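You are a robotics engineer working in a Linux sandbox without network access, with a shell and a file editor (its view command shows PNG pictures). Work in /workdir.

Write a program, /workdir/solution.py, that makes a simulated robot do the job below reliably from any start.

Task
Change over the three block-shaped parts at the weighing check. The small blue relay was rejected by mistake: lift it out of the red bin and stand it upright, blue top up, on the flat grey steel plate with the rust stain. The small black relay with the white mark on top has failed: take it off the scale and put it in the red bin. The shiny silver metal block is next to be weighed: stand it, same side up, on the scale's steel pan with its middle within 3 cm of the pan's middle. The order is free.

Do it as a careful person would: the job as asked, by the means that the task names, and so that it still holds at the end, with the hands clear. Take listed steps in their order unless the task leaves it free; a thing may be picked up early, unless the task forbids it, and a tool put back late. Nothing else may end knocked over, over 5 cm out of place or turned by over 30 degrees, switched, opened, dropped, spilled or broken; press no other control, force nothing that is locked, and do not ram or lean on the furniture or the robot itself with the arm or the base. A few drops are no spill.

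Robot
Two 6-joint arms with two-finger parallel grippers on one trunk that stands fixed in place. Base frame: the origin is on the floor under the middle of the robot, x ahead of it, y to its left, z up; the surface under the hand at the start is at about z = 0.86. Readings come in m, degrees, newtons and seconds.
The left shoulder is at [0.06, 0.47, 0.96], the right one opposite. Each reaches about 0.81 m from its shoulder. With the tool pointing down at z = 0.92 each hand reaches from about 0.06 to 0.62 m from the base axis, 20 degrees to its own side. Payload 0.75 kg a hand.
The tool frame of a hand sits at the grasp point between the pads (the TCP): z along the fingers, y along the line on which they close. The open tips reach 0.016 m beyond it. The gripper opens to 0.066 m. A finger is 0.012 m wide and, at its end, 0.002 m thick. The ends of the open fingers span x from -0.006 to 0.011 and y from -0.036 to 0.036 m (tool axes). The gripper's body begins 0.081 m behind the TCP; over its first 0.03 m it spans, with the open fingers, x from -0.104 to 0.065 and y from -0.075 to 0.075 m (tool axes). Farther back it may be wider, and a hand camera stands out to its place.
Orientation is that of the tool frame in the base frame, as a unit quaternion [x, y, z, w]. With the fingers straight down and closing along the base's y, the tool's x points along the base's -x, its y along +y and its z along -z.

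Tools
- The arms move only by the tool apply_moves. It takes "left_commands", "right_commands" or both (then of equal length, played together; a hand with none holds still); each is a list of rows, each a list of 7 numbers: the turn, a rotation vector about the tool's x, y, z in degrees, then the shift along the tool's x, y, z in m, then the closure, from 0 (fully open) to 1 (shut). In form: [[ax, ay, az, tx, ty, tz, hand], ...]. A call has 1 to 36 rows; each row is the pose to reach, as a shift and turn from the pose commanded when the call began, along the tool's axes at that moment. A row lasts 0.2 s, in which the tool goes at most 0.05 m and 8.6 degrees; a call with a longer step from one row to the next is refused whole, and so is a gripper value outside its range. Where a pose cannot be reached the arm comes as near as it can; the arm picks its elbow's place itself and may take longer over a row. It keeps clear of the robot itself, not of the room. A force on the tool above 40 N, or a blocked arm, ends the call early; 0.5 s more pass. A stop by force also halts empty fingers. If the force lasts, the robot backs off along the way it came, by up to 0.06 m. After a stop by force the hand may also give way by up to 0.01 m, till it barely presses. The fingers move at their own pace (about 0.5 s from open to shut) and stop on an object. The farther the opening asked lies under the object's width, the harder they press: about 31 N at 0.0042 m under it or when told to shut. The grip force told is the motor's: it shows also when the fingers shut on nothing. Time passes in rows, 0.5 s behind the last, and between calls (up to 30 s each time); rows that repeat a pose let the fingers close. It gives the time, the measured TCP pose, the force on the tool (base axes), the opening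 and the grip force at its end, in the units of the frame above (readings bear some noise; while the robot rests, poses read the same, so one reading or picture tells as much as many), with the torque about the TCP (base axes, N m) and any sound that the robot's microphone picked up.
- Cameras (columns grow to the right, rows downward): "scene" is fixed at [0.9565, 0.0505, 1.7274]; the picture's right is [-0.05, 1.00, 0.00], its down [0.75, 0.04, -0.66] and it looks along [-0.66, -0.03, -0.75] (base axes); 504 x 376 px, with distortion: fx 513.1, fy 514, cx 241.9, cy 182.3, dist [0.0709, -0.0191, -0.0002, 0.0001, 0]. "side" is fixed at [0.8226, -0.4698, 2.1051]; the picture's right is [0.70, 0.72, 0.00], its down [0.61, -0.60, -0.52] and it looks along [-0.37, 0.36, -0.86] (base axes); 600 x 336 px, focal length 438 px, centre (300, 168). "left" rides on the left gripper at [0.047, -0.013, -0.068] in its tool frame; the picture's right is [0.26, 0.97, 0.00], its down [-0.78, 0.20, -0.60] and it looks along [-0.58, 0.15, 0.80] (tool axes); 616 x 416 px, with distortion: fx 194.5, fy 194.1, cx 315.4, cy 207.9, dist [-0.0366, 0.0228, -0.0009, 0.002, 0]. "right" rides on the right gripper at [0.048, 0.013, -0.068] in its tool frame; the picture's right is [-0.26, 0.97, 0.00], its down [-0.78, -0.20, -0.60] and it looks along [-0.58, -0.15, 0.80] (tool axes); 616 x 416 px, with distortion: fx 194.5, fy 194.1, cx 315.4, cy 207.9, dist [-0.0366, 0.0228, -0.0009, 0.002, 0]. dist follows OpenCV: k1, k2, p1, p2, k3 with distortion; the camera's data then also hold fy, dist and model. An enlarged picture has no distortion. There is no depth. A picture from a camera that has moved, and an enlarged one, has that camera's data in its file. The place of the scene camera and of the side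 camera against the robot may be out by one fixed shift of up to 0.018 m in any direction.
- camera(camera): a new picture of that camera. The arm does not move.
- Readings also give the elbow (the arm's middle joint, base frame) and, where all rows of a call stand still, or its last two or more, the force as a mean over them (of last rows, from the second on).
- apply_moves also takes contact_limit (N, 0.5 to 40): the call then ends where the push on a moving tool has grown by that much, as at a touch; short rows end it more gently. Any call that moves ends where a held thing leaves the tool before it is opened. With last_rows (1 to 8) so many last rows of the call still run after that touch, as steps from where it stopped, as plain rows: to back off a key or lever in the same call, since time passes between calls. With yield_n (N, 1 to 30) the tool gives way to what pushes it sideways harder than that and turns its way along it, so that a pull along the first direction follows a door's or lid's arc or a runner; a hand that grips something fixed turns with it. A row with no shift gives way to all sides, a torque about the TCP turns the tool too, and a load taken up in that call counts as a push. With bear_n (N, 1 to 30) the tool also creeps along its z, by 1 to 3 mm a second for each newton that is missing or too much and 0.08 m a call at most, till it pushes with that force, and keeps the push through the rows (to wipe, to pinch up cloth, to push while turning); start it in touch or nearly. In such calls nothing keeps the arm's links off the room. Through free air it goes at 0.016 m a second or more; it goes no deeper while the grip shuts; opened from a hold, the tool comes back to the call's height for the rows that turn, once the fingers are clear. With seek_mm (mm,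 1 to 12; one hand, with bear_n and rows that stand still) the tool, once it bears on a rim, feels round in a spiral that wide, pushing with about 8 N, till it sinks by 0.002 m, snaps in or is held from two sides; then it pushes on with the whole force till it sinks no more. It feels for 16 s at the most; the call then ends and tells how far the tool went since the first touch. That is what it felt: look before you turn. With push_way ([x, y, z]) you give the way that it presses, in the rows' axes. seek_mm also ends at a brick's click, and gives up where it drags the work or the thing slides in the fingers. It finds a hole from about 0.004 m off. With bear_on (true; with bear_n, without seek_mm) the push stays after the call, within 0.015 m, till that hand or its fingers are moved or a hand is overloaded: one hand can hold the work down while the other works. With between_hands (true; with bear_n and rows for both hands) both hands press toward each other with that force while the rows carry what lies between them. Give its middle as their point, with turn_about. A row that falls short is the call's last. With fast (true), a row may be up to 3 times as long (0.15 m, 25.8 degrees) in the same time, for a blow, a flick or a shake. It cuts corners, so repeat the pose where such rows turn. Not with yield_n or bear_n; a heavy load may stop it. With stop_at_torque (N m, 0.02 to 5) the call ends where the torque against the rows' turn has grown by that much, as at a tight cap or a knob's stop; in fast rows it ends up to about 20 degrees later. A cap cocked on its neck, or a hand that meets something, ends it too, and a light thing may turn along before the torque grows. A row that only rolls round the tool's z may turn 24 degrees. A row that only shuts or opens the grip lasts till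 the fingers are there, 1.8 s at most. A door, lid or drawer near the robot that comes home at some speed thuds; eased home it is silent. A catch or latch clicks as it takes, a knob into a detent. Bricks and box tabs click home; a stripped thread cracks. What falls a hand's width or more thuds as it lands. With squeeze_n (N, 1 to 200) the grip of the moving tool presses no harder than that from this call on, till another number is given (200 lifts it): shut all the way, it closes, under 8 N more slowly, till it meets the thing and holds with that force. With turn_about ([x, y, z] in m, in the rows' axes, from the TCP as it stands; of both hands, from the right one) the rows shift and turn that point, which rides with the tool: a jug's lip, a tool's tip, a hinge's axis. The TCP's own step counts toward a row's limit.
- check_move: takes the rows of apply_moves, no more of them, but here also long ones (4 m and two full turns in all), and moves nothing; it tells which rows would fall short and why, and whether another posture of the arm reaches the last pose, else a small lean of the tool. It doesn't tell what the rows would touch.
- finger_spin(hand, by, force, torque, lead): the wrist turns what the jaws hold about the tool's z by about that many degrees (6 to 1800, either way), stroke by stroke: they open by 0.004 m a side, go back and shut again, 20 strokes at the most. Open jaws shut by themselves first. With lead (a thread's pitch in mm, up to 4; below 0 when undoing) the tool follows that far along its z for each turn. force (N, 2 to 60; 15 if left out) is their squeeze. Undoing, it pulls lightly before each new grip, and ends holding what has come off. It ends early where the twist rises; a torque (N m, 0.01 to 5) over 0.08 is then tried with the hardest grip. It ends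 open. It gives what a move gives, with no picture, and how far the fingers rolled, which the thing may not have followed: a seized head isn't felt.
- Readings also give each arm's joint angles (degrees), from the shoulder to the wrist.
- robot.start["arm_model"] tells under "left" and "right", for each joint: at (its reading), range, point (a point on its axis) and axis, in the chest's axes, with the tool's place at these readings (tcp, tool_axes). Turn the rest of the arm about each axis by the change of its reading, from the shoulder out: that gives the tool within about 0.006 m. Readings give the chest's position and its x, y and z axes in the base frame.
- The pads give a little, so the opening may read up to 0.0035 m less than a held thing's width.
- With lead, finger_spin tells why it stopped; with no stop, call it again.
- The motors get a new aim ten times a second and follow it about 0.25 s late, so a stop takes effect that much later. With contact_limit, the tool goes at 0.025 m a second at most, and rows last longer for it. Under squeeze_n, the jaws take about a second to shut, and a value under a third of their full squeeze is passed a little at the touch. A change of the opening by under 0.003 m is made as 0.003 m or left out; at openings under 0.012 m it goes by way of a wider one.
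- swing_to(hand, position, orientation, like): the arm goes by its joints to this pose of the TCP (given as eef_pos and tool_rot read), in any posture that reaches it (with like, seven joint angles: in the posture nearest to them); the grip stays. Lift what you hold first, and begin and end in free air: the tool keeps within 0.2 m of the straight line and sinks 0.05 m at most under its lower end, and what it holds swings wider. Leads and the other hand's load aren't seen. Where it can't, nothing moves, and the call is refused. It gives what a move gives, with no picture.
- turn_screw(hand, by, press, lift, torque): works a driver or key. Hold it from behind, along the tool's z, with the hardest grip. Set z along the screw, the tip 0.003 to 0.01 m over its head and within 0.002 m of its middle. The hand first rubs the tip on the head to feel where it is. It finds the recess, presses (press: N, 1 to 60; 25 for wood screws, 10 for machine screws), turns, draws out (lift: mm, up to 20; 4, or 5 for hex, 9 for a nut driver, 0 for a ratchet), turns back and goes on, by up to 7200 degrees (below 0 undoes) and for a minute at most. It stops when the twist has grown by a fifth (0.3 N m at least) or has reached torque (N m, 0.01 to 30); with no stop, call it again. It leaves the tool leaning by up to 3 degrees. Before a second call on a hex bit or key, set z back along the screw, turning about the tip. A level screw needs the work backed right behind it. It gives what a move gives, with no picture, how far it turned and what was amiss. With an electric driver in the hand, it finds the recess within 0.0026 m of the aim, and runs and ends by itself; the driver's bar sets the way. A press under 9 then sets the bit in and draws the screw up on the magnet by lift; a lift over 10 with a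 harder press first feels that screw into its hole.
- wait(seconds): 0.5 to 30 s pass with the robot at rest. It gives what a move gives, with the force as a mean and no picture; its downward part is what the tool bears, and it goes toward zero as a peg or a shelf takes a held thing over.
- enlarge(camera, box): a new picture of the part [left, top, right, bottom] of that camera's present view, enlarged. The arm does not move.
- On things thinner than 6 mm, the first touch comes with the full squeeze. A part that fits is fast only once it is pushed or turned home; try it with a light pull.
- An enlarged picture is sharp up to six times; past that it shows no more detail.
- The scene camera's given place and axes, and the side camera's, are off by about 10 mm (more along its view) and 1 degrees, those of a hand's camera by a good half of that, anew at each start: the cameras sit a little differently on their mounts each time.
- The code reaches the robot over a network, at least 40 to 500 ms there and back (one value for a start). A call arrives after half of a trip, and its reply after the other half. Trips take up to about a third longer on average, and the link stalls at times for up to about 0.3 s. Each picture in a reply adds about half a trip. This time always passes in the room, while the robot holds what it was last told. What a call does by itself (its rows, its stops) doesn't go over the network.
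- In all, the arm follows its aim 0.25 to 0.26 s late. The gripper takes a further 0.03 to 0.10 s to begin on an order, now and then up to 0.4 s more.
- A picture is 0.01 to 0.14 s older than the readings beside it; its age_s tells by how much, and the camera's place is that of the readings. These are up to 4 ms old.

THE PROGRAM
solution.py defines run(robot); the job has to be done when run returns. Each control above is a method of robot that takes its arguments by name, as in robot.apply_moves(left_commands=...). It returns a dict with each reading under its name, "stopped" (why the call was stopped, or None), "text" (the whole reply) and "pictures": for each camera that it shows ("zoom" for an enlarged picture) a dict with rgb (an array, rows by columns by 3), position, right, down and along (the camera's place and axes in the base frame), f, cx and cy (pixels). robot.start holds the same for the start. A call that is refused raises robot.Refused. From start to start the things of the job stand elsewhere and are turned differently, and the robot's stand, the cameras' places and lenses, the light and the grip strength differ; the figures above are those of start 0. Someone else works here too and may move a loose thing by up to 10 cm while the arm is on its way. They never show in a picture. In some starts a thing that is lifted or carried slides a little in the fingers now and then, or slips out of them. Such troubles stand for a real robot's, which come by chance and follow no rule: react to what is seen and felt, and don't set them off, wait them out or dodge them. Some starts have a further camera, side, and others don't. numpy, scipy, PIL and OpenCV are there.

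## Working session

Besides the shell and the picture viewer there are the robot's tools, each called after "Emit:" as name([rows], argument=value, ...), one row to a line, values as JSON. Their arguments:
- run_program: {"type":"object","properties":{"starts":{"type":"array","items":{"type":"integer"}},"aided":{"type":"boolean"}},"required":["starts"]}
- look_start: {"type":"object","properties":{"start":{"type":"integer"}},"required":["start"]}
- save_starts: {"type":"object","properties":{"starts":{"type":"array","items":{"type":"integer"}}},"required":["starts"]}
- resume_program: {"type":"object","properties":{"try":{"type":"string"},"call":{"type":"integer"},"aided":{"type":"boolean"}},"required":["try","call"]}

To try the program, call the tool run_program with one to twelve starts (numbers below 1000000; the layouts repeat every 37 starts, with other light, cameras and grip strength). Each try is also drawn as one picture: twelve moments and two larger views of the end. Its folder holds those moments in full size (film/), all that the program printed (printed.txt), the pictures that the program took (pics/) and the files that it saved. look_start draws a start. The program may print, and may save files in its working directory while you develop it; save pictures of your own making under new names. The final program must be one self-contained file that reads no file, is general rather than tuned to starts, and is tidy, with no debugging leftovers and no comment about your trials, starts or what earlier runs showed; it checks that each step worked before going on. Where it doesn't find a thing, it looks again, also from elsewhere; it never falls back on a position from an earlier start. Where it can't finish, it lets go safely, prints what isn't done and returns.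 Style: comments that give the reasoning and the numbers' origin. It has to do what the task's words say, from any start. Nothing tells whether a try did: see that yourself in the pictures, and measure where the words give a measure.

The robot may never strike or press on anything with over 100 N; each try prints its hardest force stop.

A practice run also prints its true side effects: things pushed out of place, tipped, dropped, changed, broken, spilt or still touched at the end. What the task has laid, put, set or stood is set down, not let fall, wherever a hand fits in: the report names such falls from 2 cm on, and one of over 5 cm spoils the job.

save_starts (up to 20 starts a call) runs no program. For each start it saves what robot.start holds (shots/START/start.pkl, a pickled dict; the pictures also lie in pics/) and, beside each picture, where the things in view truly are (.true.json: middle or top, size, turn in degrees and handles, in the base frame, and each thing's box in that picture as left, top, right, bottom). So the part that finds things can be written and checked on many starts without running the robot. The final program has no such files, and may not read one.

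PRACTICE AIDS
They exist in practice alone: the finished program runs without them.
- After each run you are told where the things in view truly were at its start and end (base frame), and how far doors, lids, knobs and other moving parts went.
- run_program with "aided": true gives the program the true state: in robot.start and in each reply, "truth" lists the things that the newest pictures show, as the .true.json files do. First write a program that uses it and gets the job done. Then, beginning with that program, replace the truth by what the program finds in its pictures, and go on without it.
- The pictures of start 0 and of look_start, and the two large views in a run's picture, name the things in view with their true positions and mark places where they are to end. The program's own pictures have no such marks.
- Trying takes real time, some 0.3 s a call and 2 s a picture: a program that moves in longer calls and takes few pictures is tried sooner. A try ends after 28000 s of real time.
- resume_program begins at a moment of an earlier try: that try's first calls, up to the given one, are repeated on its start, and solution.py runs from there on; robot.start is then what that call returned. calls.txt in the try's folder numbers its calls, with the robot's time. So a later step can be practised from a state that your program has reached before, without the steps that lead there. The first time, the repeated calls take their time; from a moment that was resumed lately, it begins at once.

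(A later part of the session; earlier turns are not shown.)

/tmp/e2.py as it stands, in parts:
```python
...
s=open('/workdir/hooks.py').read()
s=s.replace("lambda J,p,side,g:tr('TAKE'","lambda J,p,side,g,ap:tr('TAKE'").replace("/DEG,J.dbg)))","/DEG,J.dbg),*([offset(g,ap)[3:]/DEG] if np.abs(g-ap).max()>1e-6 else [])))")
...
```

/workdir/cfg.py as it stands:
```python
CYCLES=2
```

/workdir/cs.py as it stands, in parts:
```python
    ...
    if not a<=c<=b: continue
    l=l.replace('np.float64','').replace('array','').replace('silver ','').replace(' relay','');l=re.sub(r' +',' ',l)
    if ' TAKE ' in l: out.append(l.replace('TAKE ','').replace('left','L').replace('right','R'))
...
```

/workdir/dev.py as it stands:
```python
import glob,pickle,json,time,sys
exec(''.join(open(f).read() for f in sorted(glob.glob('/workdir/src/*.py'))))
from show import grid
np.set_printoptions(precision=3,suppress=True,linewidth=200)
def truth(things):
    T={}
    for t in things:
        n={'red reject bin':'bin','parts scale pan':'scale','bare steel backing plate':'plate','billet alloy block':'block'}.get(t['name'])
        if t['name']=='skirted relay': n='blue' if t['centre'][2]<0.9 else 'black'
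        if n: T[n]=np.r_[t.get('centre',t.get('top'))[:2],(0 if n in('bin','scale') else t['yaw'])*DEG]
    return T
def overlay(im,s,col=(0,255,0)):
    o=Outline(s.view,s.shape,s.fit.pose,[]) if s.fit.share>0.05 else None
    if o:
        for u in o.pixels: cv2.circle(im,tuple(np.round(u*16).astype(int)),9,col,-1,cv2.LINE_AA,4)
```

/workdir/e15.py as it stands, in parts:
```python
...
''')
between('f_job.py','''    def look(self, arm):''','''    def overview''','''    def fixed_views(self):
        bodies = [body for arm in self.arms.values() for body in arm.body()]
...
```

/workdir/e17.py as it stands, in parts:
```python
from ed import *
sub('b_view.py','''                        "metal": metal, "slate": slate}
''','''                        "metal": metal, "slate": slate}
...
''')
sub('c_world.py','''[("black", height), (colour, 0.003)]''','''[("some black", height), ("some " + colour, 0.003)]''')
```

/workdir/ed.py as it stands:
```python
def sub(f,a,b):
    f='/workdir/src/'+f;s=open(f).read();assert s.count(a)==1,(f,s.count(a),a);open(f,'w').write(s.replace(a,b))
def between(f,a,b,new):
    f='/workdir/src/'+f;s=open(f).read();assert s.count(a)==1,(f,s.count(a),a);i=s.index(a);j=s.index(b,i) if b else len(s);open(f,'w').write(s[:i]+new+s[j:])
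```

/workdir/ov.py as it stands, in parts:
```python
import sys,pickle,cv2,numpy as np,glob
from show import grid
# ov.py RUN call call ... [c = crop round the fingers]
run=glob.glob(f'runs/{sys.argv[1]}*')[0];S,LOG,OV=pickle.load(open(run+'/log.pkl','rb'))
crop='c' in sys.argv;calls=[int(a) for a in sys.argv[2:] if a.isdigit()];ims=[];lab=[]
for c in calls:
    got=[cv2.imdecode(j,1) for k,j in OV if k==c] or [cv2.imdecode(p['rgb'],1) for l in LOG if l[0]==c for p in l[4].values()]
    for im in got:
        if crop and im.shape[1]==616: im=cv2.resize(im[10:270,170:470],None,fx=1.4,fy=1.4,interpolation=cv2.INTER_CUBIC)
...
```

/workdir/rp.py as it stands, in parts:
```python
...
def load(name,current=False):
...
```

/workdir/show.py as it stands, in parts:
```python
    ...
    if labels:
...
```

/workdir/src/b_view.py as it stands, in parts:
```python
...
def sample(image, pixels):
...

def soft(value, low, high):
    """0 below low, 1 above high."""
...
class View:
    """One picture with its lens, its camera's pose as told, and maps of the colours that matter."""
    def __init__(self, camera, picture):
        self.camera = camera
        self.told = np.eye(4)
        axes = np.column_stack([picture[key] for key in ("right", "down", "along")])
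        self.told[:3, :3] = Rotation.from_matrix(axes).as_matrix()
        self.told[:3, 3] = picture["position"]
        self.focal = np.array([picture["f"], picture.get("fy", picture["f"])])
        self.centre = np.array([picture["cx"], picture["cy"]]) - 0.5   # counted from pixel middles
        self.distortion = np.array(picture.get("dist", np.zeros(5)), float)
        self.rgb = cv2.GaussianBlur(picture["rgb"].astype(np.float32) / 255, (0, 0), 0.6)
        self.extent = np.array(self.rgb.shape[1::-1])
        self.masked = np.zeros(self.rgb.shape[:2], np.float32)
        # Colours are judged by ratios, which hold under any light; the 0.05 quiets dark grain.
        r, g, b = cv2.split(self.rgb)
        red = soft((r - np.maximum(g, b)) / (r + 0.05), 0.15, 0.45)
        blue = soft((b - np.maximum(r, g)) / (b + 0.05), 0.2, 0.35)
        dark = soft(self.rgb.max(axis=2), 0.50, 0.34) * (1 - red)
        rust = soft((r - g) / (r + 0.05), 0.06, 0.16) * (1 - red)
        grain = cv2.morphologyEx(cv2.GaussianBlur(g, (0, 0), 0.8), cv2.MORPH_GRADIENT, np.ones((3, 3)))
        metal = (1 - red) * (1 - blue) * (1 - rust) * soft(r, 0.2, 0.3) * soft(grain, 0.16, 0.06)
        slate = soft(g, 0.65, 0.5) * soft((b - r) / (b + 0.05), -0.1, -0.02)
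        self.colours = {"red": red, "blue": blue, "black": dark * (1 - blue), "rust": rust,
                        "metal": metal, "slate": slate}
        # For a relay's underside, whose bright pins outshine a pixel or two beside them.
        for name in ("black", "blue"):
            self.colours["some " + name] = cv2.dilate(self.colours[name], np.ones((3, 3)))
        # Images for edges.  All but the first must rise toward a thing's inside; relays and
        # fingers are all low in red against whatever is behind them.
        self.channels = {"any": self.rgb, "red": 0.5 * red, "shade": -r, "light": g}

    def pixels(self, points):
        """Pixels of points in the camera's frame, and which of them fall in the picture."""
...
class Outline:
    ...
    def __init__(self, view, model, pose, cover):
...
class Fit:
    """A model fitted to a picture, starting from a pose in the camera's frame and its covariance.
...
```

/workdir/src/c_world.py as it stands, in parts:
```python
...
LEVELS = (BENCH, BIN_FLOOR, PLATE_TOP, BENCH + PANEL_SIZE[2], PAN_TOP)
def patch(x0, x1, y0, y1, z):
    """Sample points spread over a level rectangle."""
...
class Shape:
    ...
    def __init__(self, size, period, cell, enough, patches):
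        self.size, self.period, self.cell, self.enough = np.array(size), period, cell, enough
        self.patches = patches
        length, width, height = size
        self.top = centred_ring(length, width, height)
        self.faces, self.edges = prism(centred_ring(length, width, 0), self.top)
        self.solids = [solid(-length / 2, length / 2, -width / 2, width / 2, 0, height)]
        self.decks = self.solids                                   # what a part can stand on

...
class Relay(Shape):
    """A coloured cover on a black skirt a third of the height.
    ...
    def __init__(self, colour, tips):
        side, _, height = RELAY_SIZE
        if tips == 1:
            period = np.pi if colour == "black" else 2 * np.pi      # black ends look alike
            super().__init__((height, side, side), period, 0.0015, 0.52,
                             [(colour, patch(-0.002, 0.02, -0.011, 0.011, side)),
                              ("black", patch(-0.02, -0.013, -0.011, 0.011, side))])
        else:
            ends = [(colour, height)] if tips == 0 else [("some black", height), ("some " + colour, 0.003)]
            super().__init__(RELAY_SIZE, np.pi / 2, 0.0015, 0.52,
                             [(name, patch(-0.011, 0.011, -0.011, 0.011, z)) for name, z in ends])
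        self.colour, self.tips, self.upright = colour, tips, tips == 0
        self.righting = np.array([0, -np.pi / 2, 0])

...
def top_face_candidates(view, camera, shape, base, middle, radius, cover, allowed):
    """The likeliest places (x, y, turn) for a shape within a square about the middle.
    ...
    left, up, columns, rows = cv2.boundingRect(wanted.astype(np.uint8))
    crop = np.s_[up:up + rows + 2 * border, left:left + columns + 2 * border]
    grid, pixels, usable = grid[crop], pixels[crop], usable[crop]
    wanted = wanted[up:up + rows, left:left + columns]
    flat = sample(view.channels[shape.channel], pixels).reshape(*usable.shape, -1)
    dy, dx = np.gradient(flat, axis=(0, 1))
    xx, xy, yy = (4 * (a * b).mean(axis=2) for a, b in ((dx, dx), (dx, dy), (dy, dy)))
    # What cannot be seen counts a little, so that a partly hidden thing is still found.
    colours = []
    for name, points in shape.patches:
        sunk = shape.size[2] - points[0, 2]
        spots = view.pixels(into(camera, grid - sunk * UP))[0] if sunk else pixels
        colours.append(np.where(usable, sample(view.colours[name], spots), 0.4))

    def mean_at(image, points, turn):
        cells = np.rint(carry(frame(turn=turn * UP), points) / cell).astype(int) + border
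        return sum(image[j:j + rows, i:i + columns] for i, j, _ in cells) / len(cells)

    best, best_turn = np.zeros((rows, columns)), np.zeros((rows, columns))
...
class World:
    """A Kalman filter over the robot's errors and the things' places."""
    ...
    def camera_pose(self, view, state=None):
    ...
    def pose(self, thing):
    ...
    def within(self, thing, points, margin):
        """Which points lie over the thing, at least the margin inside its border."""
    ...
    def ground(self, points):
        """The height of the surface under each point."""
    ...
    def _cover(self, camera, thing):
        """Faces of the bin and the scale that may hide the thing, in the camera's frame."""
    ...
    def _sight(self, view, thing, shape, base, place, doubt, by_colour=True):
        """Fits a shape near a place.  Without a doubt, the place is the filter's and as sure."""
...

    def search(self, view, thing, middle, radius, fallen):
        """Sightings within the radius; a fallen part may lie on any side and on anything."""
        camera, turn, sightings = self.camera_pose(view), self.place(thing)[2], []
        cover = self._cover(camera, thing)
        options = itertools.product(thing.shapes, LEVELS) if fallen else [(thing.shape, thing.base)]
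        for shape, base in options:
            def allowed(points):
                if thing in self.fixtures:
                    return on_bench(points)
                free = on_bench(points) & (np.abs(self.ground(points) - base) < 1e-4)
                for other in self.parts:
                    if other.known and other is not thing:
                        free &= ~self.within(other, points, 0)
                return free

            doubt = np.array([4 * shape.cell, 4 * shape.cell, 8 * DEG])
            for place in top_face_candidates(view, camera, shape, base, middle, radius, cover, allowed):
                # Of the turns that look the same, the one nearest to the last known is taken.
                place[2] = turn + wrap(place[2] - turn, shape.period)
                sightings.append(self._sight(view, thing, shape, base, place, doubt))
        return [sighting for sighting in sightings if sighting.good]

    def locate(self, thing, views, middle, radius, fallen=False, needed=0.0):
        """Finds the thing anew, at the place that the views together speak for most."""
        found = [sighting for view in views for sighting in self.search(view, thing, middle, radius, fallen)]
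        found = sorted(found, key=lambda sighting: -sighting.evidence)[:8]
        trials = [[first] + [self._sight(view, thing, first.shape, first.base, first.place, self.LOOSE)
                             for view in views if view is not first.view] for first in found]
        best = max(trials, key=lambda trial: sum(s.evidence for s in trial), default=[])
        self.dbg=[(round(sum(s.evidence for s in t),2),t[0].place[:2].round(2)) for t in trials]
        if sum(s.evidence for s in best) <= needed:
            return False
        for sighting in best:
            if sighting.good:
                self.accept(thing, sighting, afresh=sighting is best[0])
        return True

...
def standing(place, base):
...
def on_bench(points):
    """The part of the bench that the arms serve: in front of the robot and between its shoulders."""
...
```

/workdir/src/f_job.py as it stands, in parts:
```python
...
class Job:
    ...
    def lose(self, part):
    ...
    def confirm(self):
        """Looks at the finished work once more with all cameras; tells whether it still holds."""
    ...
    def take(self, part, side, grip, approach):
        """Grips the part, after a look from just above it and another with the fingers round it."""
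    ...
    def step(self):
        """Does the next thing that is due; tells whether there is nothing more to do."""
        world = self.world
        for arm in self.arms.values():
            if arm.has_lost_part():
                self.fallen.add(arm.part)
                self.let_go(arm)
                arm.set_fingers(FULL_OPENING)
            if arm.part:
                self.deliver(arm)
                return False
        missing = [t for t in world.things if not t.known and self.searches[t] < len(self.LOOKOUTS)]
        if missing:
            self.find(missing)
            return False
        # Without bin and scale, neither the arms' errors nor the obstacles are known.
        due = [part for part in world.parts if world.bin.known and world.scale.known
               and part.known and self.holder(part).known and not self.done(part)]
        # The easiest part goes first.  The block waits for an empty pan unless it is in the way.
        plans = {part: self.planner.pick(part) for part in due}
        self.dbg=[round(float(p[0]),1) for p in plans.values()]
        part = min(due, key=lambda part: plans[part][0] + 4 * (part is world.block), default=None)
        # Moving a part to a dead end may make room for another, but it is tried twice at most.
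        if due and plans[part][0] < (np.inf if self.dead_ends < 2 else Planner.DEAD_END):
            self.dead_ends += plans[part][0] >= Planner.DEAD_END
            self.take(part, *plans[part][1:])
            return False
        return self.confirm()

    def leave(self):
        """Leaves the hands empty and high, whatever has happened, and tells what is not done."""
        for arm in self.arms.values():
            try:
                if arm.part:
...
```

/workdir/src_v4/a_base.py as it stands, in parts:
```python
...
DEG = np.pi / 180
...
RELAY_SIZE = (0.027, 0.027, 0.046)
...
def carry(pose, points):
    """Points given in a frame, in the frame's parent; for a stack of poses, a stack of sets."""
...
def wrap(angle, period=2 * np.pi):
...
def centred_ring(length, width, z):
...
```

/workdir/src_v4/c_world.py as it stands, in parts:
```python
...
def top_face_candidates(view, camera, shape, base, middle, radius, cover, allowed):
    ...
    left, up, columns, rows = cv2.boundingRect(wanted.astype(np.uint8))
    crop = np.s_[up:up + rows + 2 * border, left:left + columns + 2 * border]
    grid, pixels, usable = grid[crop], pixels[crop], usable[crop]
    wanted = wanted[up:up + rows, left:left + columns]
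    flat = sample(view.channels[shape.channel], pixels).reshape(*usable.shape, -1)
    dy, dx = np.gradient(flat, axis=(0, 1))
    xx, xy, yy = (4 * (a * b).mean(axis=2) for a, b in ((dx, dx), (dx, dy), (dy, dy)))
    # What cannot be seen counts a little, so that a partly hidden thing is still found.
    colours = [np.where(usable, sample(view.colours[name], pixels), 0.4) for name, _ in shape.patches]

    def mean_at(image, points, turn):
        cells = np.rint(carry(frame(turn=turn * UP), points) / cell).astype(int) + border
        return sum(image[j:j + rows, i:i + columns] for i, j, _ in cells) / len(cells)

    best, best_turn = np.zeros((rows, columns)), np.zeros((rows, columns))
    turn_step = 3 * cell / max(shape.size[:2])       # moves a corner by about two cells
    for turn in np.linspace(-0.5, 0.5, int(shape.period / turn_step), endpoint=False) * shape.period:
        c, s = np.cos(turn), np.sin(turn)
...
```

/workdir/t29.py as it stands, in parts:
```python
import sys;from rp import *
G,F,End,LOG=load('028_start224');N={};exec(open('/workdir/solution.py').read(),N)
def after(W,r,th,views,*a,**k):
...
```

View /workdir/v/a.png

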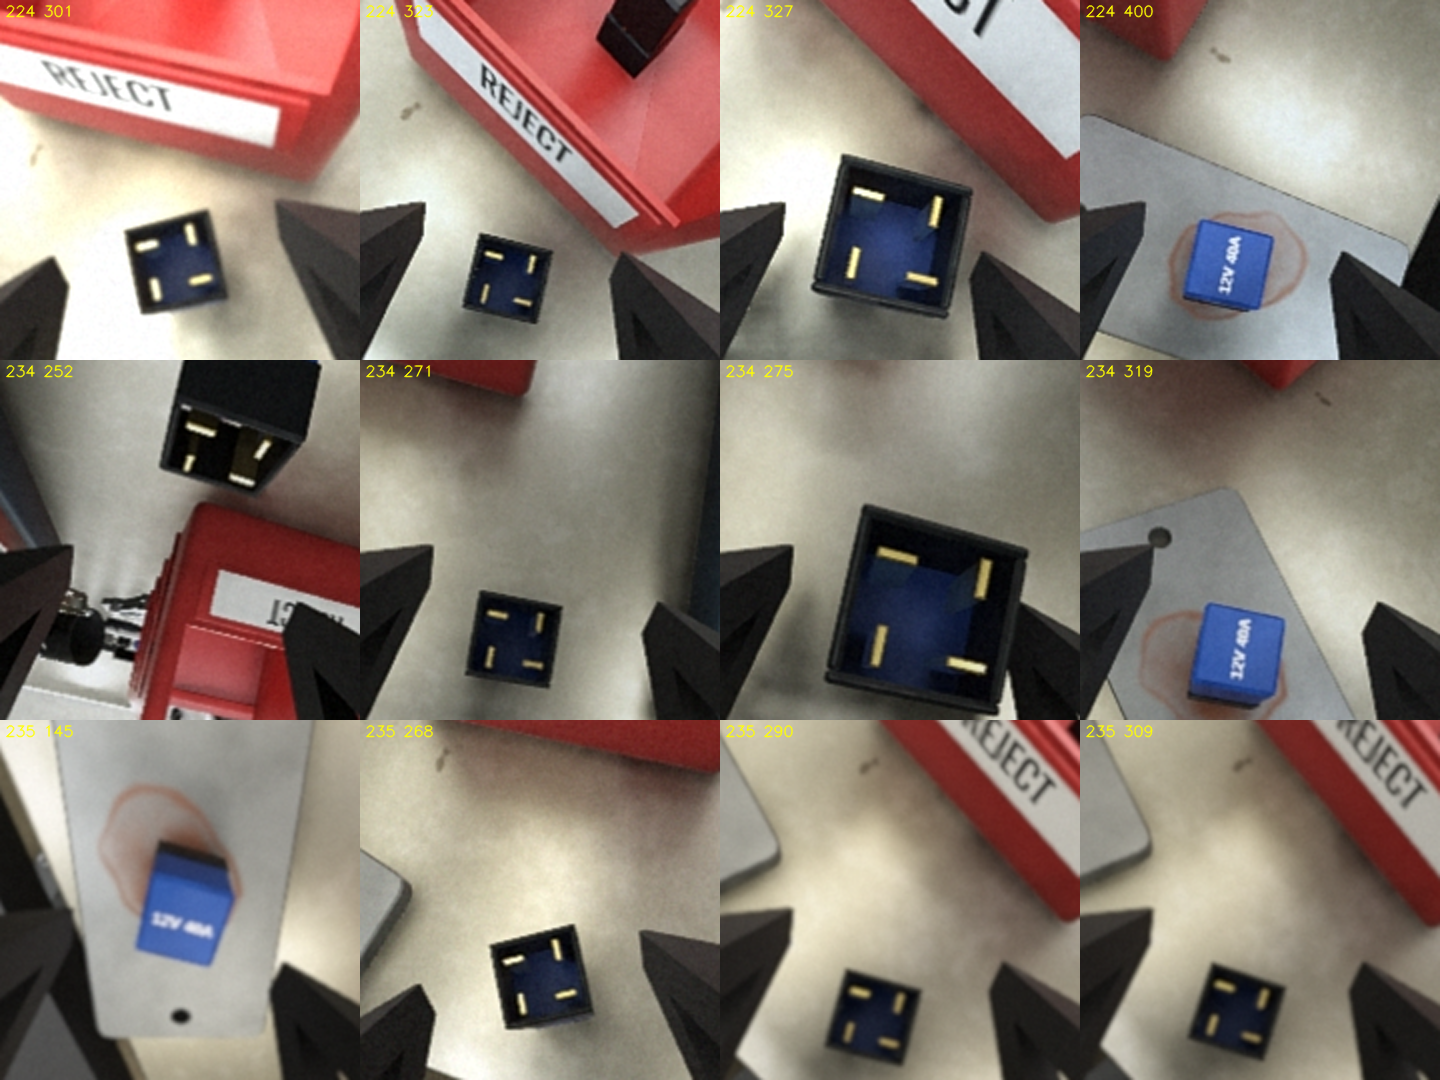

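```bash
cd /workdir; cat > t30.py <<'EOF'
import sys;from rp import *
out=[]
for name in sys.argv[2:]:
    G,F,End,LOG=load(name)
    def after(W,r,th,s,afresh):
        if th in (W.blue,W.black) and s.shape.size[2]>0.04: out.append((name,G['CALL'][0],th.name[:3],getattr(s.shape,'tips',0),s.view.camera,s.view.rgb.astype('float16'),s.view.pixels(G['carry'](s.fit.pose,G['patch'](-.011,.011,-.011,.011,.046)))[0],s.view.pixels(G['carry'](s.fit.pose,G['centred_ring'](.014,.014,.045)))[0],np.linalg.norm(s.fit.pose[:3,3])))
    G['hook'](G['World'],'accept',after)
    def chk(W,s,v,th):
        if not s.good and getattr(s.shape,'tips',0)==2 and s.fit.match>0.7: after(W,0,th,s,0)
    G['hook'](G['World'],'check',chk)
    try: G['run'](F)
    except (End,AssertionError) as e: print(repr(e))
pickle.dump(out,open('/tmp/t30_%s.pkl'%sys.argv[1],'wb'))
EOF
export OMP_NUM_THREADS=1 OPENBLAS_NUM_THREADS=1; (python3 t30.py a 029_start224 029_start234 027_start222 027_start223 027_start226 027_start227 >/dev/null &) ; python3 t30.py b 029_start235 027_start228 027_start229 027_start230 027_start231 028_start225 028_start232 028_start233 > /dev/null; sleep 45; cat > t31.py <<'EOF'
from dev import *
D=pickle.load(open('/tmp/t30_a.pkl','rb'))+pickle.load(open('/tmp/t30_b.pkl','rb'));R={}
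for name,c,th,tips,cam,rgb,top,pins,d in D:
    rgb=rgb.astype('float32');r,g,b=cv2.split(rgb);K=np.ones((3,3))
    red = soft((r - np.maximum(g, b)) / (r + 0.05), 0.15, 0.45)
    blue = soft((b - np.maximum(r, g)) / (b + 0.05), 0.2, 0.35)
    dark = soft(rgb.max(axis=2), 0.50, 0.34) * (1 - red)
    brass=cv2.dilate(soft((r-b)/(r+0.05),0.0,0.15)*soft(r,0.12,0.25),K)
    f=[sample(m,p[None])[0].mean() for m,p in((blue,top),(dark*(1-blue),top),(cv2.dilate(dark,K),top),(brass,pins),(b,top))]
    R.setdefault((th,tips,d<0.22),[]).append(f)
for k,v in sorted(R.items()):
    v=np.array(v);print(k,len(v),*['%s %s'%(n,np.percentile(v[:,i],[0,10,50,90,100]).round(2)) for i,n in enumerate(('blue','black','dim','brass','b'))],sep='\n    ')
EOF
python3 t31.py
```

```text
('bla', 0, np.False_)
    48
    blue [0. 0. 0. 0. 0.]
    black [0.36 0.51 0.83 0.97 1.  ]
    dim [0.51 0.88 1.   1.   1.  ]
    brass [0.   0.   0.16 0.58 1.  ]
    b [0.12 0.21 0.29 0.42 0.5 ]
('bla', 0, np.True_)
    85
    blue [0. 0. 0. 0. 0.]
    black [0.35 0.91 1.   1.   1.  ]
    dim [0.46 0.99 1.   1.   1.  ]
    brass [0.   0.   0.14 0.57 0.9 ]
    b [0.08 0.12 0.17 0.25 0.39]
('blu', 0, np.False_)
    37
    blue [0.45 0.55 0.74 0.8  0.87]
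    black [0.   0.   0.02 0.14 0.36]
    dim [0.   0.06 0.28 0.65 0.78]
    brass [0.   0.   0.   0.02 0.36]
    b [0.31 0.49 0.58 0.67 0.72]
('blu', 0, np.True_)
    51
    blue [0.85 0.92 1.   1.   1.  ]
    black [0.   0.   0.   0.   0.01]
    dim [0.   0.   0.   0.08 0.31]
    brass [0. 0. 0. 0. 0.]
    b [0.49 0.52 0.61 0.7  0.87]
```

```bash
cd /workdir; cat > t32.py <<'EOF'
from dev import *
out=[]
for name in('028_start224','029_start224','029_start234','029_start235'):
    S,LOG,OV=pickle.load(open(f'runs/{name}/log.pkl','rb'));W=World(S)
    for c,n,k,r,p in LOG:
        if n!='camera': continue
        t=r.get('truth') or [];t=t['things'] if isinstance(t,dict) else t
        for x in t:
            if x['name']=='skirted relay' and x['tilt']>170 and x['centre'][2]<0.895:
                pic=dict(list(p.values())[0]);pic['rgb']=cv2.imdecode(pic['rgb'],1);v=View(k['camera'],pic);sh=Relay('blue',2)
                pose=np.linalg.inv(v.told)@standing(np.r_[x['centre'][:2],x['yaw']*DEG],x['centre'][2]-0.023)
                fit=Fit(v,sh,pose,np.diag([0.012,0.012,0.006,2*DEG,2*DEG,4*DEG])**2,[])
                if fit.match>0.72 and fit.share>0.9: out.append((name,c,'blu',2,v.camera,v.rgb.astype('float16'),v.pixels(carry(fit.pose,patch(-.011,.011,-.011,.011,.046)))[0],v.pixels(carry(fit.pose,centred_ring(.014,.014,.045)))[0],np.linalg.norm(fit.pose[:3,3])))
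pickle.dump(out,open('/tmp/t30_c.pkl','wb'))
EOF
python3 t32.py; sed -i "s/^D=.*/D=sum([pickle.load(open('\/tmp\/t30_%s.pkl'%k,'rb')) for k in 'abc'],[]);R={}/" t31.py; python3 t31.py | tail -14
```

```text
('blu', 2, np.False_)
    38
    blue [0.   0.   0.   0.16 0.25]
    black [0.71 0.75 0.91 0.98 1.  ]
    dim [0.93 0.96 1.   1.   1.  ]
    brass [0.55 0.6  1.   1.   1.  ]
    b [0.12 0.15 0.19 0.26 0.28]
('blu', 2, np.True_)
    8
    blue [0.1  0.11 0.14 0.36 0.43]
    black [0.57 0.64 0.86 0.89 0.9 ]
    dim [0.95 0.99 1.   1.   1.  ]
    brass [0.9  0.97 1.   1.   1.  ]
    b [0.1  0.11 0.13 0.2  0.21]
```

```bash
cd /workdir; cat > e18.py <<'EOF'
from ed import *
between('b_view.py','''        self.colours = {"red": red''','''        # Images for edges.''','''        # A relay's pins are only a pixel wide from afar, so they are widened by one.
        brass = cv2.dilate(soft((r - b) / (r + 0.05), 0, 0.15) * soft(r, 0.12, 0.25), np.ones((3, 3)))
        self.colours = {"red": red, "blue": blue, "black": dark * (1 - blue), "rust": rust,
                        "metal": metal, "slate": slate, "brass": brass}
''')
between('c_world.py','''            ends = [(colour, height)]''','''        self.colour, self.tips''','''            face, pins = patch(-0.011, 0.011, -0.011, 0.011, height), centred_ring(0.014, 0.014, height)
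            super().__init__(RELAY_SIZE, np.pi / 2, 0.0015, 0.52,
                             [(colour, face)] if tips == 0 else [("black", face), ("brass", pins)])
''')
between('c_world.py','''    colours = []
    for name, points in shape.patches:
        sunk''','''
    def mean_at''','''    colours = [np.where(usable, sample(view.colours[name], pixels), 0.4) for name, _ in shape.patches]
''')
between('c_world.py','''    def search(self, view, thing, middle, radius, fallen):''','''    def locate(''','''    def _vacant(self, thing, points):
        """Which points are clear of the parts other than this thing."""
        others = [part for part in self.parts if part.known and part is not thing]
        return ~np.any([self.within(other, points, 0) for other in others], axis=0)

    def search(self, view, thing, middle, radius, fallen):
        """Sightings within the radius; a fallen part may lie on any side and on anything."""
        def allowed(points):
            if thing in self.fixtures:
                return on_bench(points)
            return on_bench(points) & (np.abs(self.ground(points) - base) < 1e-4) & self._vacant(thing, points)

        camera, turn, sightings = self.camera_pose(view), self.place(thing)[2], []
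        cover = self._cover(camera, thing)
        for shape, base in itertools.product(thing.shapes, LEVELS) if fallen else [(thing.shape, thing.base)]:
            doubt = np.array([4 * shape.cell, 4 * shape.cell, 8 * DEG])
            for place in top_face_candidates(view, camera, shape, base, middle, radius, cover, allowed):
                # Of the turns that look the same, the one nearest to the last known is taken.
                place[2] = turn + wrap(place[2] - turn, shape.period)
                sightings.append(self._sight(view, thing, shape, base, place, doubt))
        # A fit may also slide over onto another part.
        return [each for each in sightings
                if each.good and (thing in self.fixtures or self._vacant(thing, each.place * (1, 1, 0)))]

''')
sub('f_job.py','''            self.take(part, *plans[part][1:])
            return False
        return self.confirm()
''','''            self.take(part, *plans[part][1:])
            return False
        # A stray part that no hand can get at may have been mistaken for something else.
        doubtful = [part for part in due if part in self.lost and self.searches[part] < len(self.LOOKOUTS)]
        for part in doubtful:
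            self.lose(part)
        return not doubtful and self.confirm()
''')
EOF
python3 e18.py; python3 build.py cfg.py inj7.py
```

```text
1884 lines
```

Emit:
run_program(starts=[235,236], aided=true)

```text
start 235: the program ran to its end; ended at 652 s after 421 calls; force stops 0; side effects: none; picture: runs/030_start235/film.png
truly, at the start (base frame, m): skirted relay middle [0.45, 0.15, 0.887], turned -90.0 degrees; bare steel backing plate middle [0.276, 0.285, 0.865], turned 75.0 degrees; skirted relay middle [0.412, -0.117, 0.933], turned 110.0 degrees; red reject bin middle [0.49, 0.15, 0.922], turned -90.0 degrees; billet alloy block middle [0.275, 0.07, 0.883], turned -41.0 degrees; parts scale pan top [0.445, -0.16, 0.91], turned -180.0 degrees; scale tare key middle [0.265, -0.27, 0.894], slid to -0.0 (shut 0.0, open 0.002); scale power key middle [0.265, -0.22, 0.894], slid to -0.0 (shut 0.0, open 0.002); parts scale middle [0.41, -0.16, 0.885], turned -180.0 degrees
truly, at the end (base frame, m): skirted relay middle [0.274, 0.287, 0.893], turned -165.0 degrees; bare steel backing plate middle [0.275, 0.285, 0.865], turned 75.0 degrees; skirted relay middle [0.463, 0.138, 0.887], turned -179.0 degrees; red reject bin middle [0.49, 0.15, 0.922], turned -90.0 degrees; billet alloy block middle [0.449, -0.153, 0.933], turned -73.0 degrees; parts scale pan top [0.445, -0.16, 0.91], turned 180.0 degrees; scale power key middle [0.265, -0.22, 0.894], slid to -0.0 (shut 0.0, open 0.002); scale tare key middle [0.265, -0.27, 0.894], slid to -0.0 (shut 0.0, open 0.002); parts scale middle [0.41, -0.16, 0.885], turned 180.0 degrees
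truly, parts that move: scale tare key slides from 0 (shut) to 2 (open) mm: -0 at the start, -0 to -0 on the way, -0 at the end; scale power key slides from 0 (shut) to 2 (open) mm: -0 at the start, -0 to -0 on the way, -0 at the end; degreaser spray bottle trigger turns from 0 (shut) to 20 (open) degrees: -0 at the start, -0 to -0 on the way, -0 at the end
the blue relay is not standing where it was set down

start 236: the program ran to its end; ended at 964 s after 661 calls; force stops 0; side effects: none; picture: runs/030_start236/film.png
truly, at the start (base frame, m): skirted relay middle [0.45, 0.2, 0.887], turned -90.0 degrees; bare steel backing plate middle [0.297, 0.349, 0.865], turned 96.0 degrees; skirted relay middle [0.331, -0.189, 0.933], turned -72.0 degrees; red reject bin middle [0.49, 0.2, 0.922], turned -90.0 degrees; billet alloy block middle [0.312, 0.132, 0.883], turned 70.0 degrees; parts scale pan top [0.445, -0.11, 0.91], turned -180.0 degrees; scale tare key middle [0.265, -0.22, 0.894], slid to -0.0 (shut 0.0, open 0.002); scale power key middle [0.265, -0.17, 0.894], slid to -0.0 (shut 0.0, open 0.002); parts scale middle [0.41, -0.11, 0.885], turned -180.0 degrees
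truly, at the end (base frame, m): skirted relay middle [0.298, 0.349, 0.893], turned -150.0 degrees; bare steel backing plate middle [0.297, 0.349, 0.865], turned 96.0 degrees; skirted relay middle [0.459, 0.18, 0.887], turned -91.0 degrees; red reject bin middle [0.49, 0.2, 0.922], turned -90.0 degrees; billet alloy block middle [0.448, -0.118, 0.933], turned 32.0 degrees; parts scale pan top [0.445, -0.11, 0.91], turned 180.0 degrees; scale power key middle [0.265, -0.17, 0.894], slid to -0.0 (shut 0.0, open 0.002); scale tare key middle [0.265, -0.22, 0.894], slid to -0.0 (shut 0.0, open 0.002); parts scale middle [0.41, -0.11, 0.885], turned 180.0 degrees; intake tube middle [0.716, -0.231, 0.911], turned -90.0 degrees
truly, parts that move: scale tare key slides from 0 (shut) to 2 (open) mm: -0 at the start, -0 to -0 on the way, -0 at the end; scale power key slides from 0 (shut) to 2 (open) mm: -0 at the start, -0 to -0 on the way, -0 at the end
```

```bash
cd /workdir; for s in 235 236; do echo == $s; awk '/CONFIRM/{f=1} f' runs/030_start$s/trace.txt | grep "CYCLE\|MISH\|LYING2\|False\|RECON" | cut -c1-130 | sed 's/blue relay//; s/np.float64//g'; done; grep -c RECONS runs/029*/trace.txt runs/030*/trace.txt; python3 tc.py 030_start235 billet 2 | tail -4;  grep "silver" runs/030_start235/trace.txt | tail -3; cat tb.py
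```

```text
== 235
204  RECONSIDER steel plate [-0.01, 0.39, -0.01] (279,286,75) z860
270   refresh  right True m0.87 c0.66 s1.00 (269,84,-180) z860 LYING2
270 CYCLE before ([265, 83, 883], 90.0, 180)
282   afresh  side 0.88 (270,86,173) z860 LYING2
282  locate  True (270,83,179) z860 LYING2 [(0.45, (27, 8)), (0.45, (27, 9)), (0.45, (27, 8)), (0.44, (27, 9)), (0.44, (
282 TAKE  left (270,83,179) z860 LYING2 w27 tilt40 h25 yaw-181 cost[5.1]
292   afresh  left 0.91 (269,84,180) z860 LYING2
292  locate  True (269,84,180) z860 LYING2 [(0.32, (27, 8))]
292   refresh  left True m0.91 c0.78 s1.00 (269,84,-180) z860 LYING2
297   refresh  left True m0.74 c0.66 s0.94 (269,84,-180) z860 LYING2
348 CYCLE end ([275, 284, 893], 180.0, 0) True
376  RECONSIDER steel plate [-0.05, 0.4, 0.02] (279,287,75) z860
376   refresh  left False m0.52 c0.73 s0.83 (305,113,-179) z860 LYING1
376 MISHAP the  is not standing where it was set down
376 CYCLE before ([300, 113, 874], 90.0, 91)
421 CYCLE end ([274, 287, 893], -165.0, 0) True
== 236
142 CONFIRM False [(0.0), (0.11), (0.06), (0.09)]
158  RECONSIDER scale [-0.02, 0.45, 0.44] (445,-109,0) z860
313   refresh  left True m0.88 c1.00 s0.71 (297,131,179) z860 LYING2
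313 CYCLE before ([297, 131, 883], 89.0, 180)
321   afresh  right 0.93 (297,134,179) z860 LYING2
321  locate  True (296,131,180) z860 LYING2 [(0.43, (30, 13)), (0.43, (30, 13)), (0.43, (28, 13)), (0.34, (30, 13)), (-0
321 TAKE  left (296,131,180) z860 LYING2 w27 tilt40 h25 yaw-180 cost[5.2]
331   afresh  left 0.90 (296,132,179) z860 LYING2
331  locate  True (296,132,179) z860 LYING2 [(0.32, (30, 13))]
331   refresh  left True m0.90 c0.85 s1.00 (296,132,179) z860 LYING2
335   refresh  left True m0.81 c0.78 s0.94 (296,132,179) z860 LYING2
416 CYCLE end ([297, 348, 893], -151.0, 0) True
513   refresh  left True m0.79 c1.00 s0.74 (297,162,-178) z860 LYING2
513 CYCLE before ([297, 162, 883], 90.0, 180)
521   afresh  side 0.89 (294,162,-178) z860 LYING2
521  locate  True (296,162,-178) z860 LYING2 [(0.41, (30, 16)), (0.41, (28, 16)), (0.41, (28, 16)), (-0.13, (25, -2)), (
521 TAKE  left (296,162,-178) z860 LYING2 w27 tilt40 h25 yaw-178 cost[5.2]
531   afresh  left 0.92 (296,161,-180) z860 LYING2
531  locate  True (296,161,-180) z860 LYING2 [(0.34, (30, 16))]
531   refresh  left True m0.92 c0.92 s1.00 (296,161,-179) z860 LYING2
535   refresh  left True m0.81 c0.80 s0.94 (296,161,-179) z860 LYING2
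544  RECONSIDER steel plate [0.0, 0.14, 0.29] (294,349,-84) z860
618 CONFIRM False [(0.0), (0.1), (0.06), (0.09)]
652  RECONSIDER scale [-0.04, 0.45, 0.41] (444,-109,0) z860
661 CYCLE end ([298, 349, 893], -150.0, 0) True
runs/029_start224/trace.txt:0
runs/029_start234/trace.txt:1
runs/029_start235/trace.txt:1
runs/030_start235/trace.txt:3
runs/030_start236/trace.txt:3
126 apply [443, -162, 953, -74, 1] [292, 419, 1149] [446, -165, 955] |
127 apply [442, -160, 945, -74, 1] [292, 419, 1149] [445, -164, 948] |
128 apply [444, -159, 948, -74, 0] [292, 419, 1150] [447, -162, 951] |
129 apply [449, -153, 933, -73, 1] [292, 419, 1150] [452, -157, 936] |
117   refresh silver block right True m0.70 c1.00 s0.92 (278,71,-43) z860
118 DELIVER silver block right (array([ 449., -160.,  910.]), 15, np.float64(0.0))
134   refresh silver block right True m0.79 c1.00 s1.00 (453,-153,-75) z910
import sys,pickle,glob,numpy as np
run=glob.glob(f'runs/{sys.argv[1]}*')[0];S,LOG,OV=pickle.load(open(run+'/log.pkl','rb'));name,side=sys.argv[2:4];a,b=map(int,sys.argv[4:6])
for c,n,k,r,p in LOG:
    if a<=c<=b:
        t=r.get('truth') or [];t=t['things'] if isinstance(t,dict) else t
        x=[(np.round(np.array(x['centre'])*1000).astype(int).tolist(),x['yaw'],x.get('tilt')) for x in t if name in x['name']]
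        print(c,n[:5],r.get('time_s'),np.round(np.array(r.get(side+'_eef_pos',[]))*1000).astype(int).tolist(),r.get(side+'_width'),r.get(side+'_wrist_force'),x,'B' if 'bear_n' in k else '',(r.get('stopped') or '')[:60],[l for l in r['text'].split('\n') if 'heard' in l] or '')
```

```bash
cd /workdir; awk '$1>=130 && $1<=190' runs/030_start236/trace.txt | cut -c1-200; python3 ov.py 030_start236 140 141 142; cat > t33.py <<'EOF'
import sys;from rp import *
for name in sys.argv[1:]:
    G,F,End,LOG=load(name);on=[0];out=[]
    G['hook'](G['Job'],'confirm',lambda J,r:(print(name,G['CALL'][0],r,*out,sep='\n   '),(_ for _ in ()).throw(End())),lambda J:on.__setitem__(0,1))
    def chk(W,s,v,th):
        if on[0] and th in W.parts: out.append('%s %s m%.2f c%.2f s%.2f w%.2f e%.2f'%(th.name,v.camera,s.fit.match,s.colour,s.fit.share,s.weight,s.evidence))
    G['hook'](G['World'],'check',chk)
    try: G['run'](F)
    except (End,AssertionError) as e: pass
EOF
python3 t33.py 030_start236
```

```text
130   touch [15.1, 2.1, 0.0] dz -1.5 Fz [-11.9, 2.9, 7.1, 7.1]
134   refresh silver block left False m0.41 c1.00 s0.84 (447,-120,30) z910
142 CONFIRM False [np.float64(0.0), np.float64(0.11), np.float64(0.06), np.float64(0.09)]
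142 FIND ['black relay']
148   afresh black relay scene 0.64 (461,180,-3) z864
148  locate black relay True (461,180,-2) z864 [(0.1, (46, 18)), (0.09, (46, 18)), (0.09, (46, 18)), (0.09, (46, 18)), (0.08, (46, 18)), (-0.09, (25, 0)), (-0.17, (56, 4))]
148 TAKE black relay left (461,180,-2) z864 w27 tilt-10 h27 yaw-92 cost[3.3]
158  RECONSIDER scale [-0.02, 0.45, 0.44] (445,-109,0) z860
158   afresh black relay left 0.88 (459,179,-0) z864
158  locate black relay True (459,179,-0) z864 [(0.33, (46, 18)), (0.33, (46, 18))]
158   refresh black relay left True m0.88 c0.99 s1.00 (459,179,-1) z864
162   refresh black relay left True m0.84 c0.80 s0.95 (458,178,-1) z864
163   fingers 0 -> 26.8 32.6
163 DELIVER black relay left (array([459., 181., 864.]), -90, np.float64(0.5))
167    settle n0 [ 1.2 -0.7 -4.5] [ 0.4  0.3 -0. ] lag [ 0.8 -0.5 -6.4]
168    settle n0 [ 1.2 -0.7 -4.5] [ 0.4  0.3 -0. ] lag [ 0.8 -0.5 -6.4]
171   touch [14.3, 0.0] dz -1.6 Fz [3.7, 10.6, 8.9]
175   refresh black relay left True m0.90 c0.99 s1.00 (461,181,-0) z864
184 CONFIRM True [np.float64(0.0), np.float64(0.07), np.float64(0.06), np.float64(0.09)]
184 TAKE blue relay left (298,349,-12) z870 w27 tilt0 h27 yaw-12 cost8.088693200212877
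030_start236
   142
   False
   blue relay left m0.89 c0.53 s1.00 w0.40 e0.09
   blue relay right m0.00 c1.00 s0.00 w0.00 e-0.00
   blue relay scene m0.89 c0.69 s1.00 w0.26 e0.09
   blue relay side m0.86 c0.71 s0.63 w0.28 e0.10
   black relay left m0.91 c0.30 s1.00 w0.38 e-0.08
   black relay right m0.00 c1.00 s0.00 w0.00 e-0.00
   black relay scene m0.88 c0.47 s1.00 w0.25 e0.03
   black relay side m0.85 c0.49 s0.55 w0.29 e0.04
   silver block left m0.85 c1.00 s0.08 w0.00 e0.00
   silver block right m0.63 c1.00 s1.00 w0.51 e0.11
   silver block scene m0.63 c0.87 s1.00 w0.27 e0.06
   silver block side m0.64 c1.00 s1.00 w0.42 e0.09
Not done: the black relay is not in its place.
```

View /workdir/v/a.png

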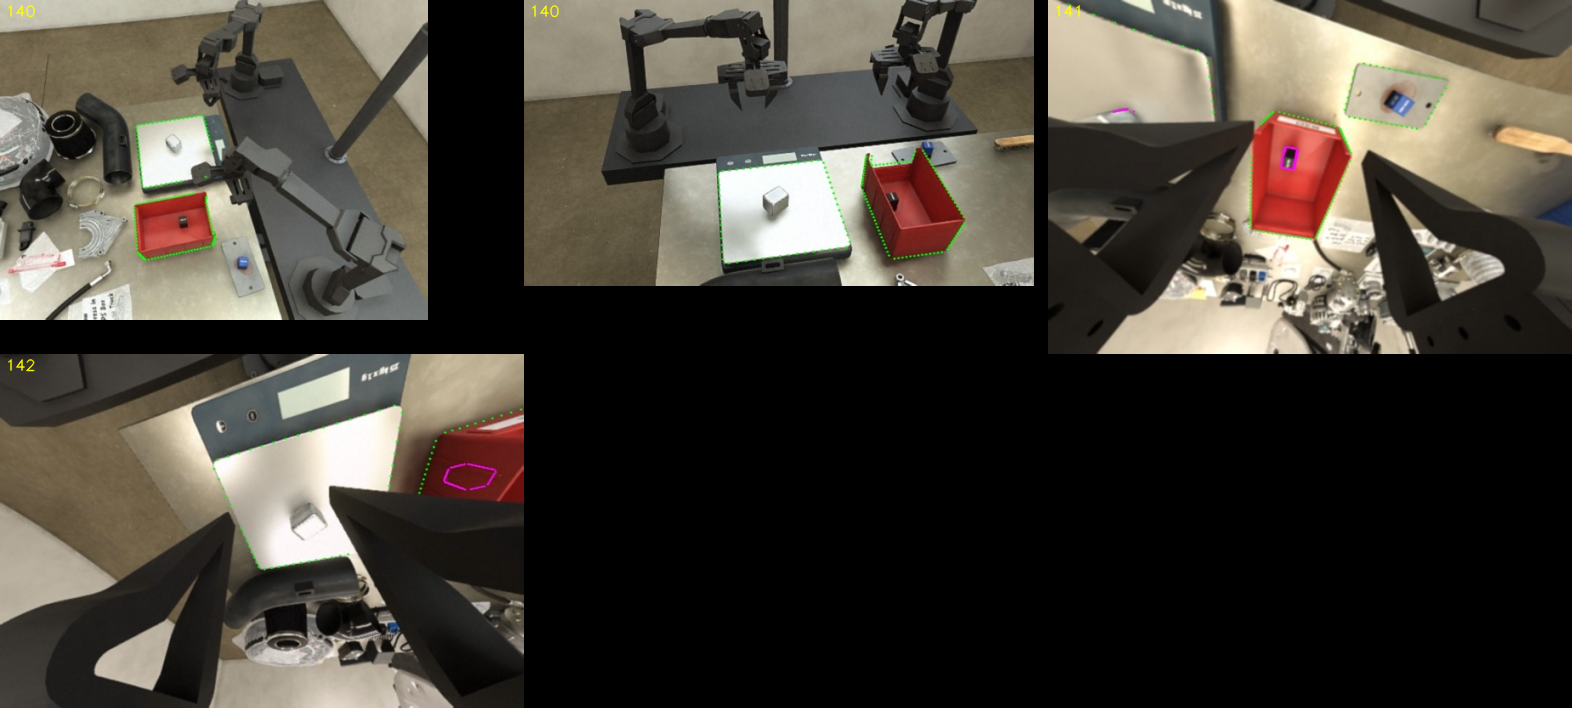

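```bash
cd /workdir; cat > e19.py <<'EOF'
from ed import *
between('b_view.py','''        # A relay's pins are only''','''        # Images for edges.''','''        brass = soft((r - b) / (r + 0.05), 0, 0.15) * soft(r, 0.12, 0.25)
        # From afar a relay's pins, and the black between its white print, are only a pixel wide.
        black, brass = (cv2.dilate(colour, np.ones((3, 3))) for colour in (dark * (1 - blue), brass))
        self.colours = {"red": red, "blue": blue, "black": black, "rust": rust,
                        "metal": metal, "slate": slate, "brass": brass}
''')
EOF
python3 e19.py; python3 build.py; sed -i "s/^    for v in fixed: cv2.imwrite.*//; s/>='015'/>='018'/" t26.py;  export OMP_NUM_THREADS=1 OPENBLAS_NUM_THREADS=1; (timeout 560 python3 t26.py 0 > /tmp/a0 2>&1 &); timeout 560 python3 t26.py 1 > /tmp/a1 2>&1; sleep 5; cat /tmp/a0 /tmp/a1 | sort | grep -v Assert | sed 's/ 2 bin.*blue/ blue/; s/ block.*//' | paste - - - 
```

```text
1852 lines
018_74 blue  2 0.33/ black  3 0.43/	018_76 blue  4 0.36/ black  6 0.57/	018_78 blue  1 0.33/ black  1 0.44/
018_80 blue  8 0.18/ black  8 0.35/	018_82 blue  4 0.35/ black  3 0.35/	018_84 blue  4 0.38/ black  5 0.48/
019_75 blue  4 0.19/ black 10 0.39/	019_77 blue  3 0.26/-0.04 black  4 0.40/	019_85 blue  6 0.38/ black  2 0.44/
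019_87 blue  6 0.30/ black  9 0.59/	019_88 blue  4 0.26/ black  4 0.32/	019_90 blue  3 0.37/ black  1 0.37/
019_93 blue  4 0.18/ black  7 0.40/	023_118 blue  5 0.34/ black  4 0.33/	023_40 blue  1 0.13/ black  5 0.39/
023_43 blue  7 0.40/ black  6 0.38/	024_114 blue  5 0.30/ black  8 0.41/	024_118 blue  5 0.34/ black  4 0.33/
024_121 blue  6 0.33/ black  5 0.42/	024_123 blue  4 0.27/ black  5 0.36/	025_114 blue  5 0.30/ black  7 0.41/
025_121 blue  6 0.33/ black  5 0.42/	026_114 blue  5 0.30/ black  7 0.41/	026_118 blue  5 0.34/ black  4 0.33/
026_43 blue  6 0.40/ black  5 0.38/	027_222 blue  2 0.26/ black  1 0.51/	027_223 blue  2 0.24/ black  7 0.38/
027_224 blue  3 0.37/ black  6 0.40/	027_225 blue  7 0.27/ black  9 0.27/	027_226 blue  3 0.24/ black  0 0.53/
027_227 blue  3 0.32/ black  4 0.37/	027_228 blue  6 0.34/ black  5 0.32/	027_229 blue  7 0.23/ black  5 0.40/
027_230 blue  9 0.30/ black  7 0.39/	027_231 blue  4 0.33/ black  6 0.55/	028_224 blue  5 0.37/ black  8 0.41/
028_225 blue  6 0.27/ black  9 0.27/	028_232 blue  4 0.37/ black  8 0.40/	028_233 blue  1 0.35/ black  3 0.37/
029_224 blue  3 0.37/ black  6 0.40/	029_234 blue  2 0.22/ black  4 0.29/	029_235 blue  4 0.25/ black  4 0.44/
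```

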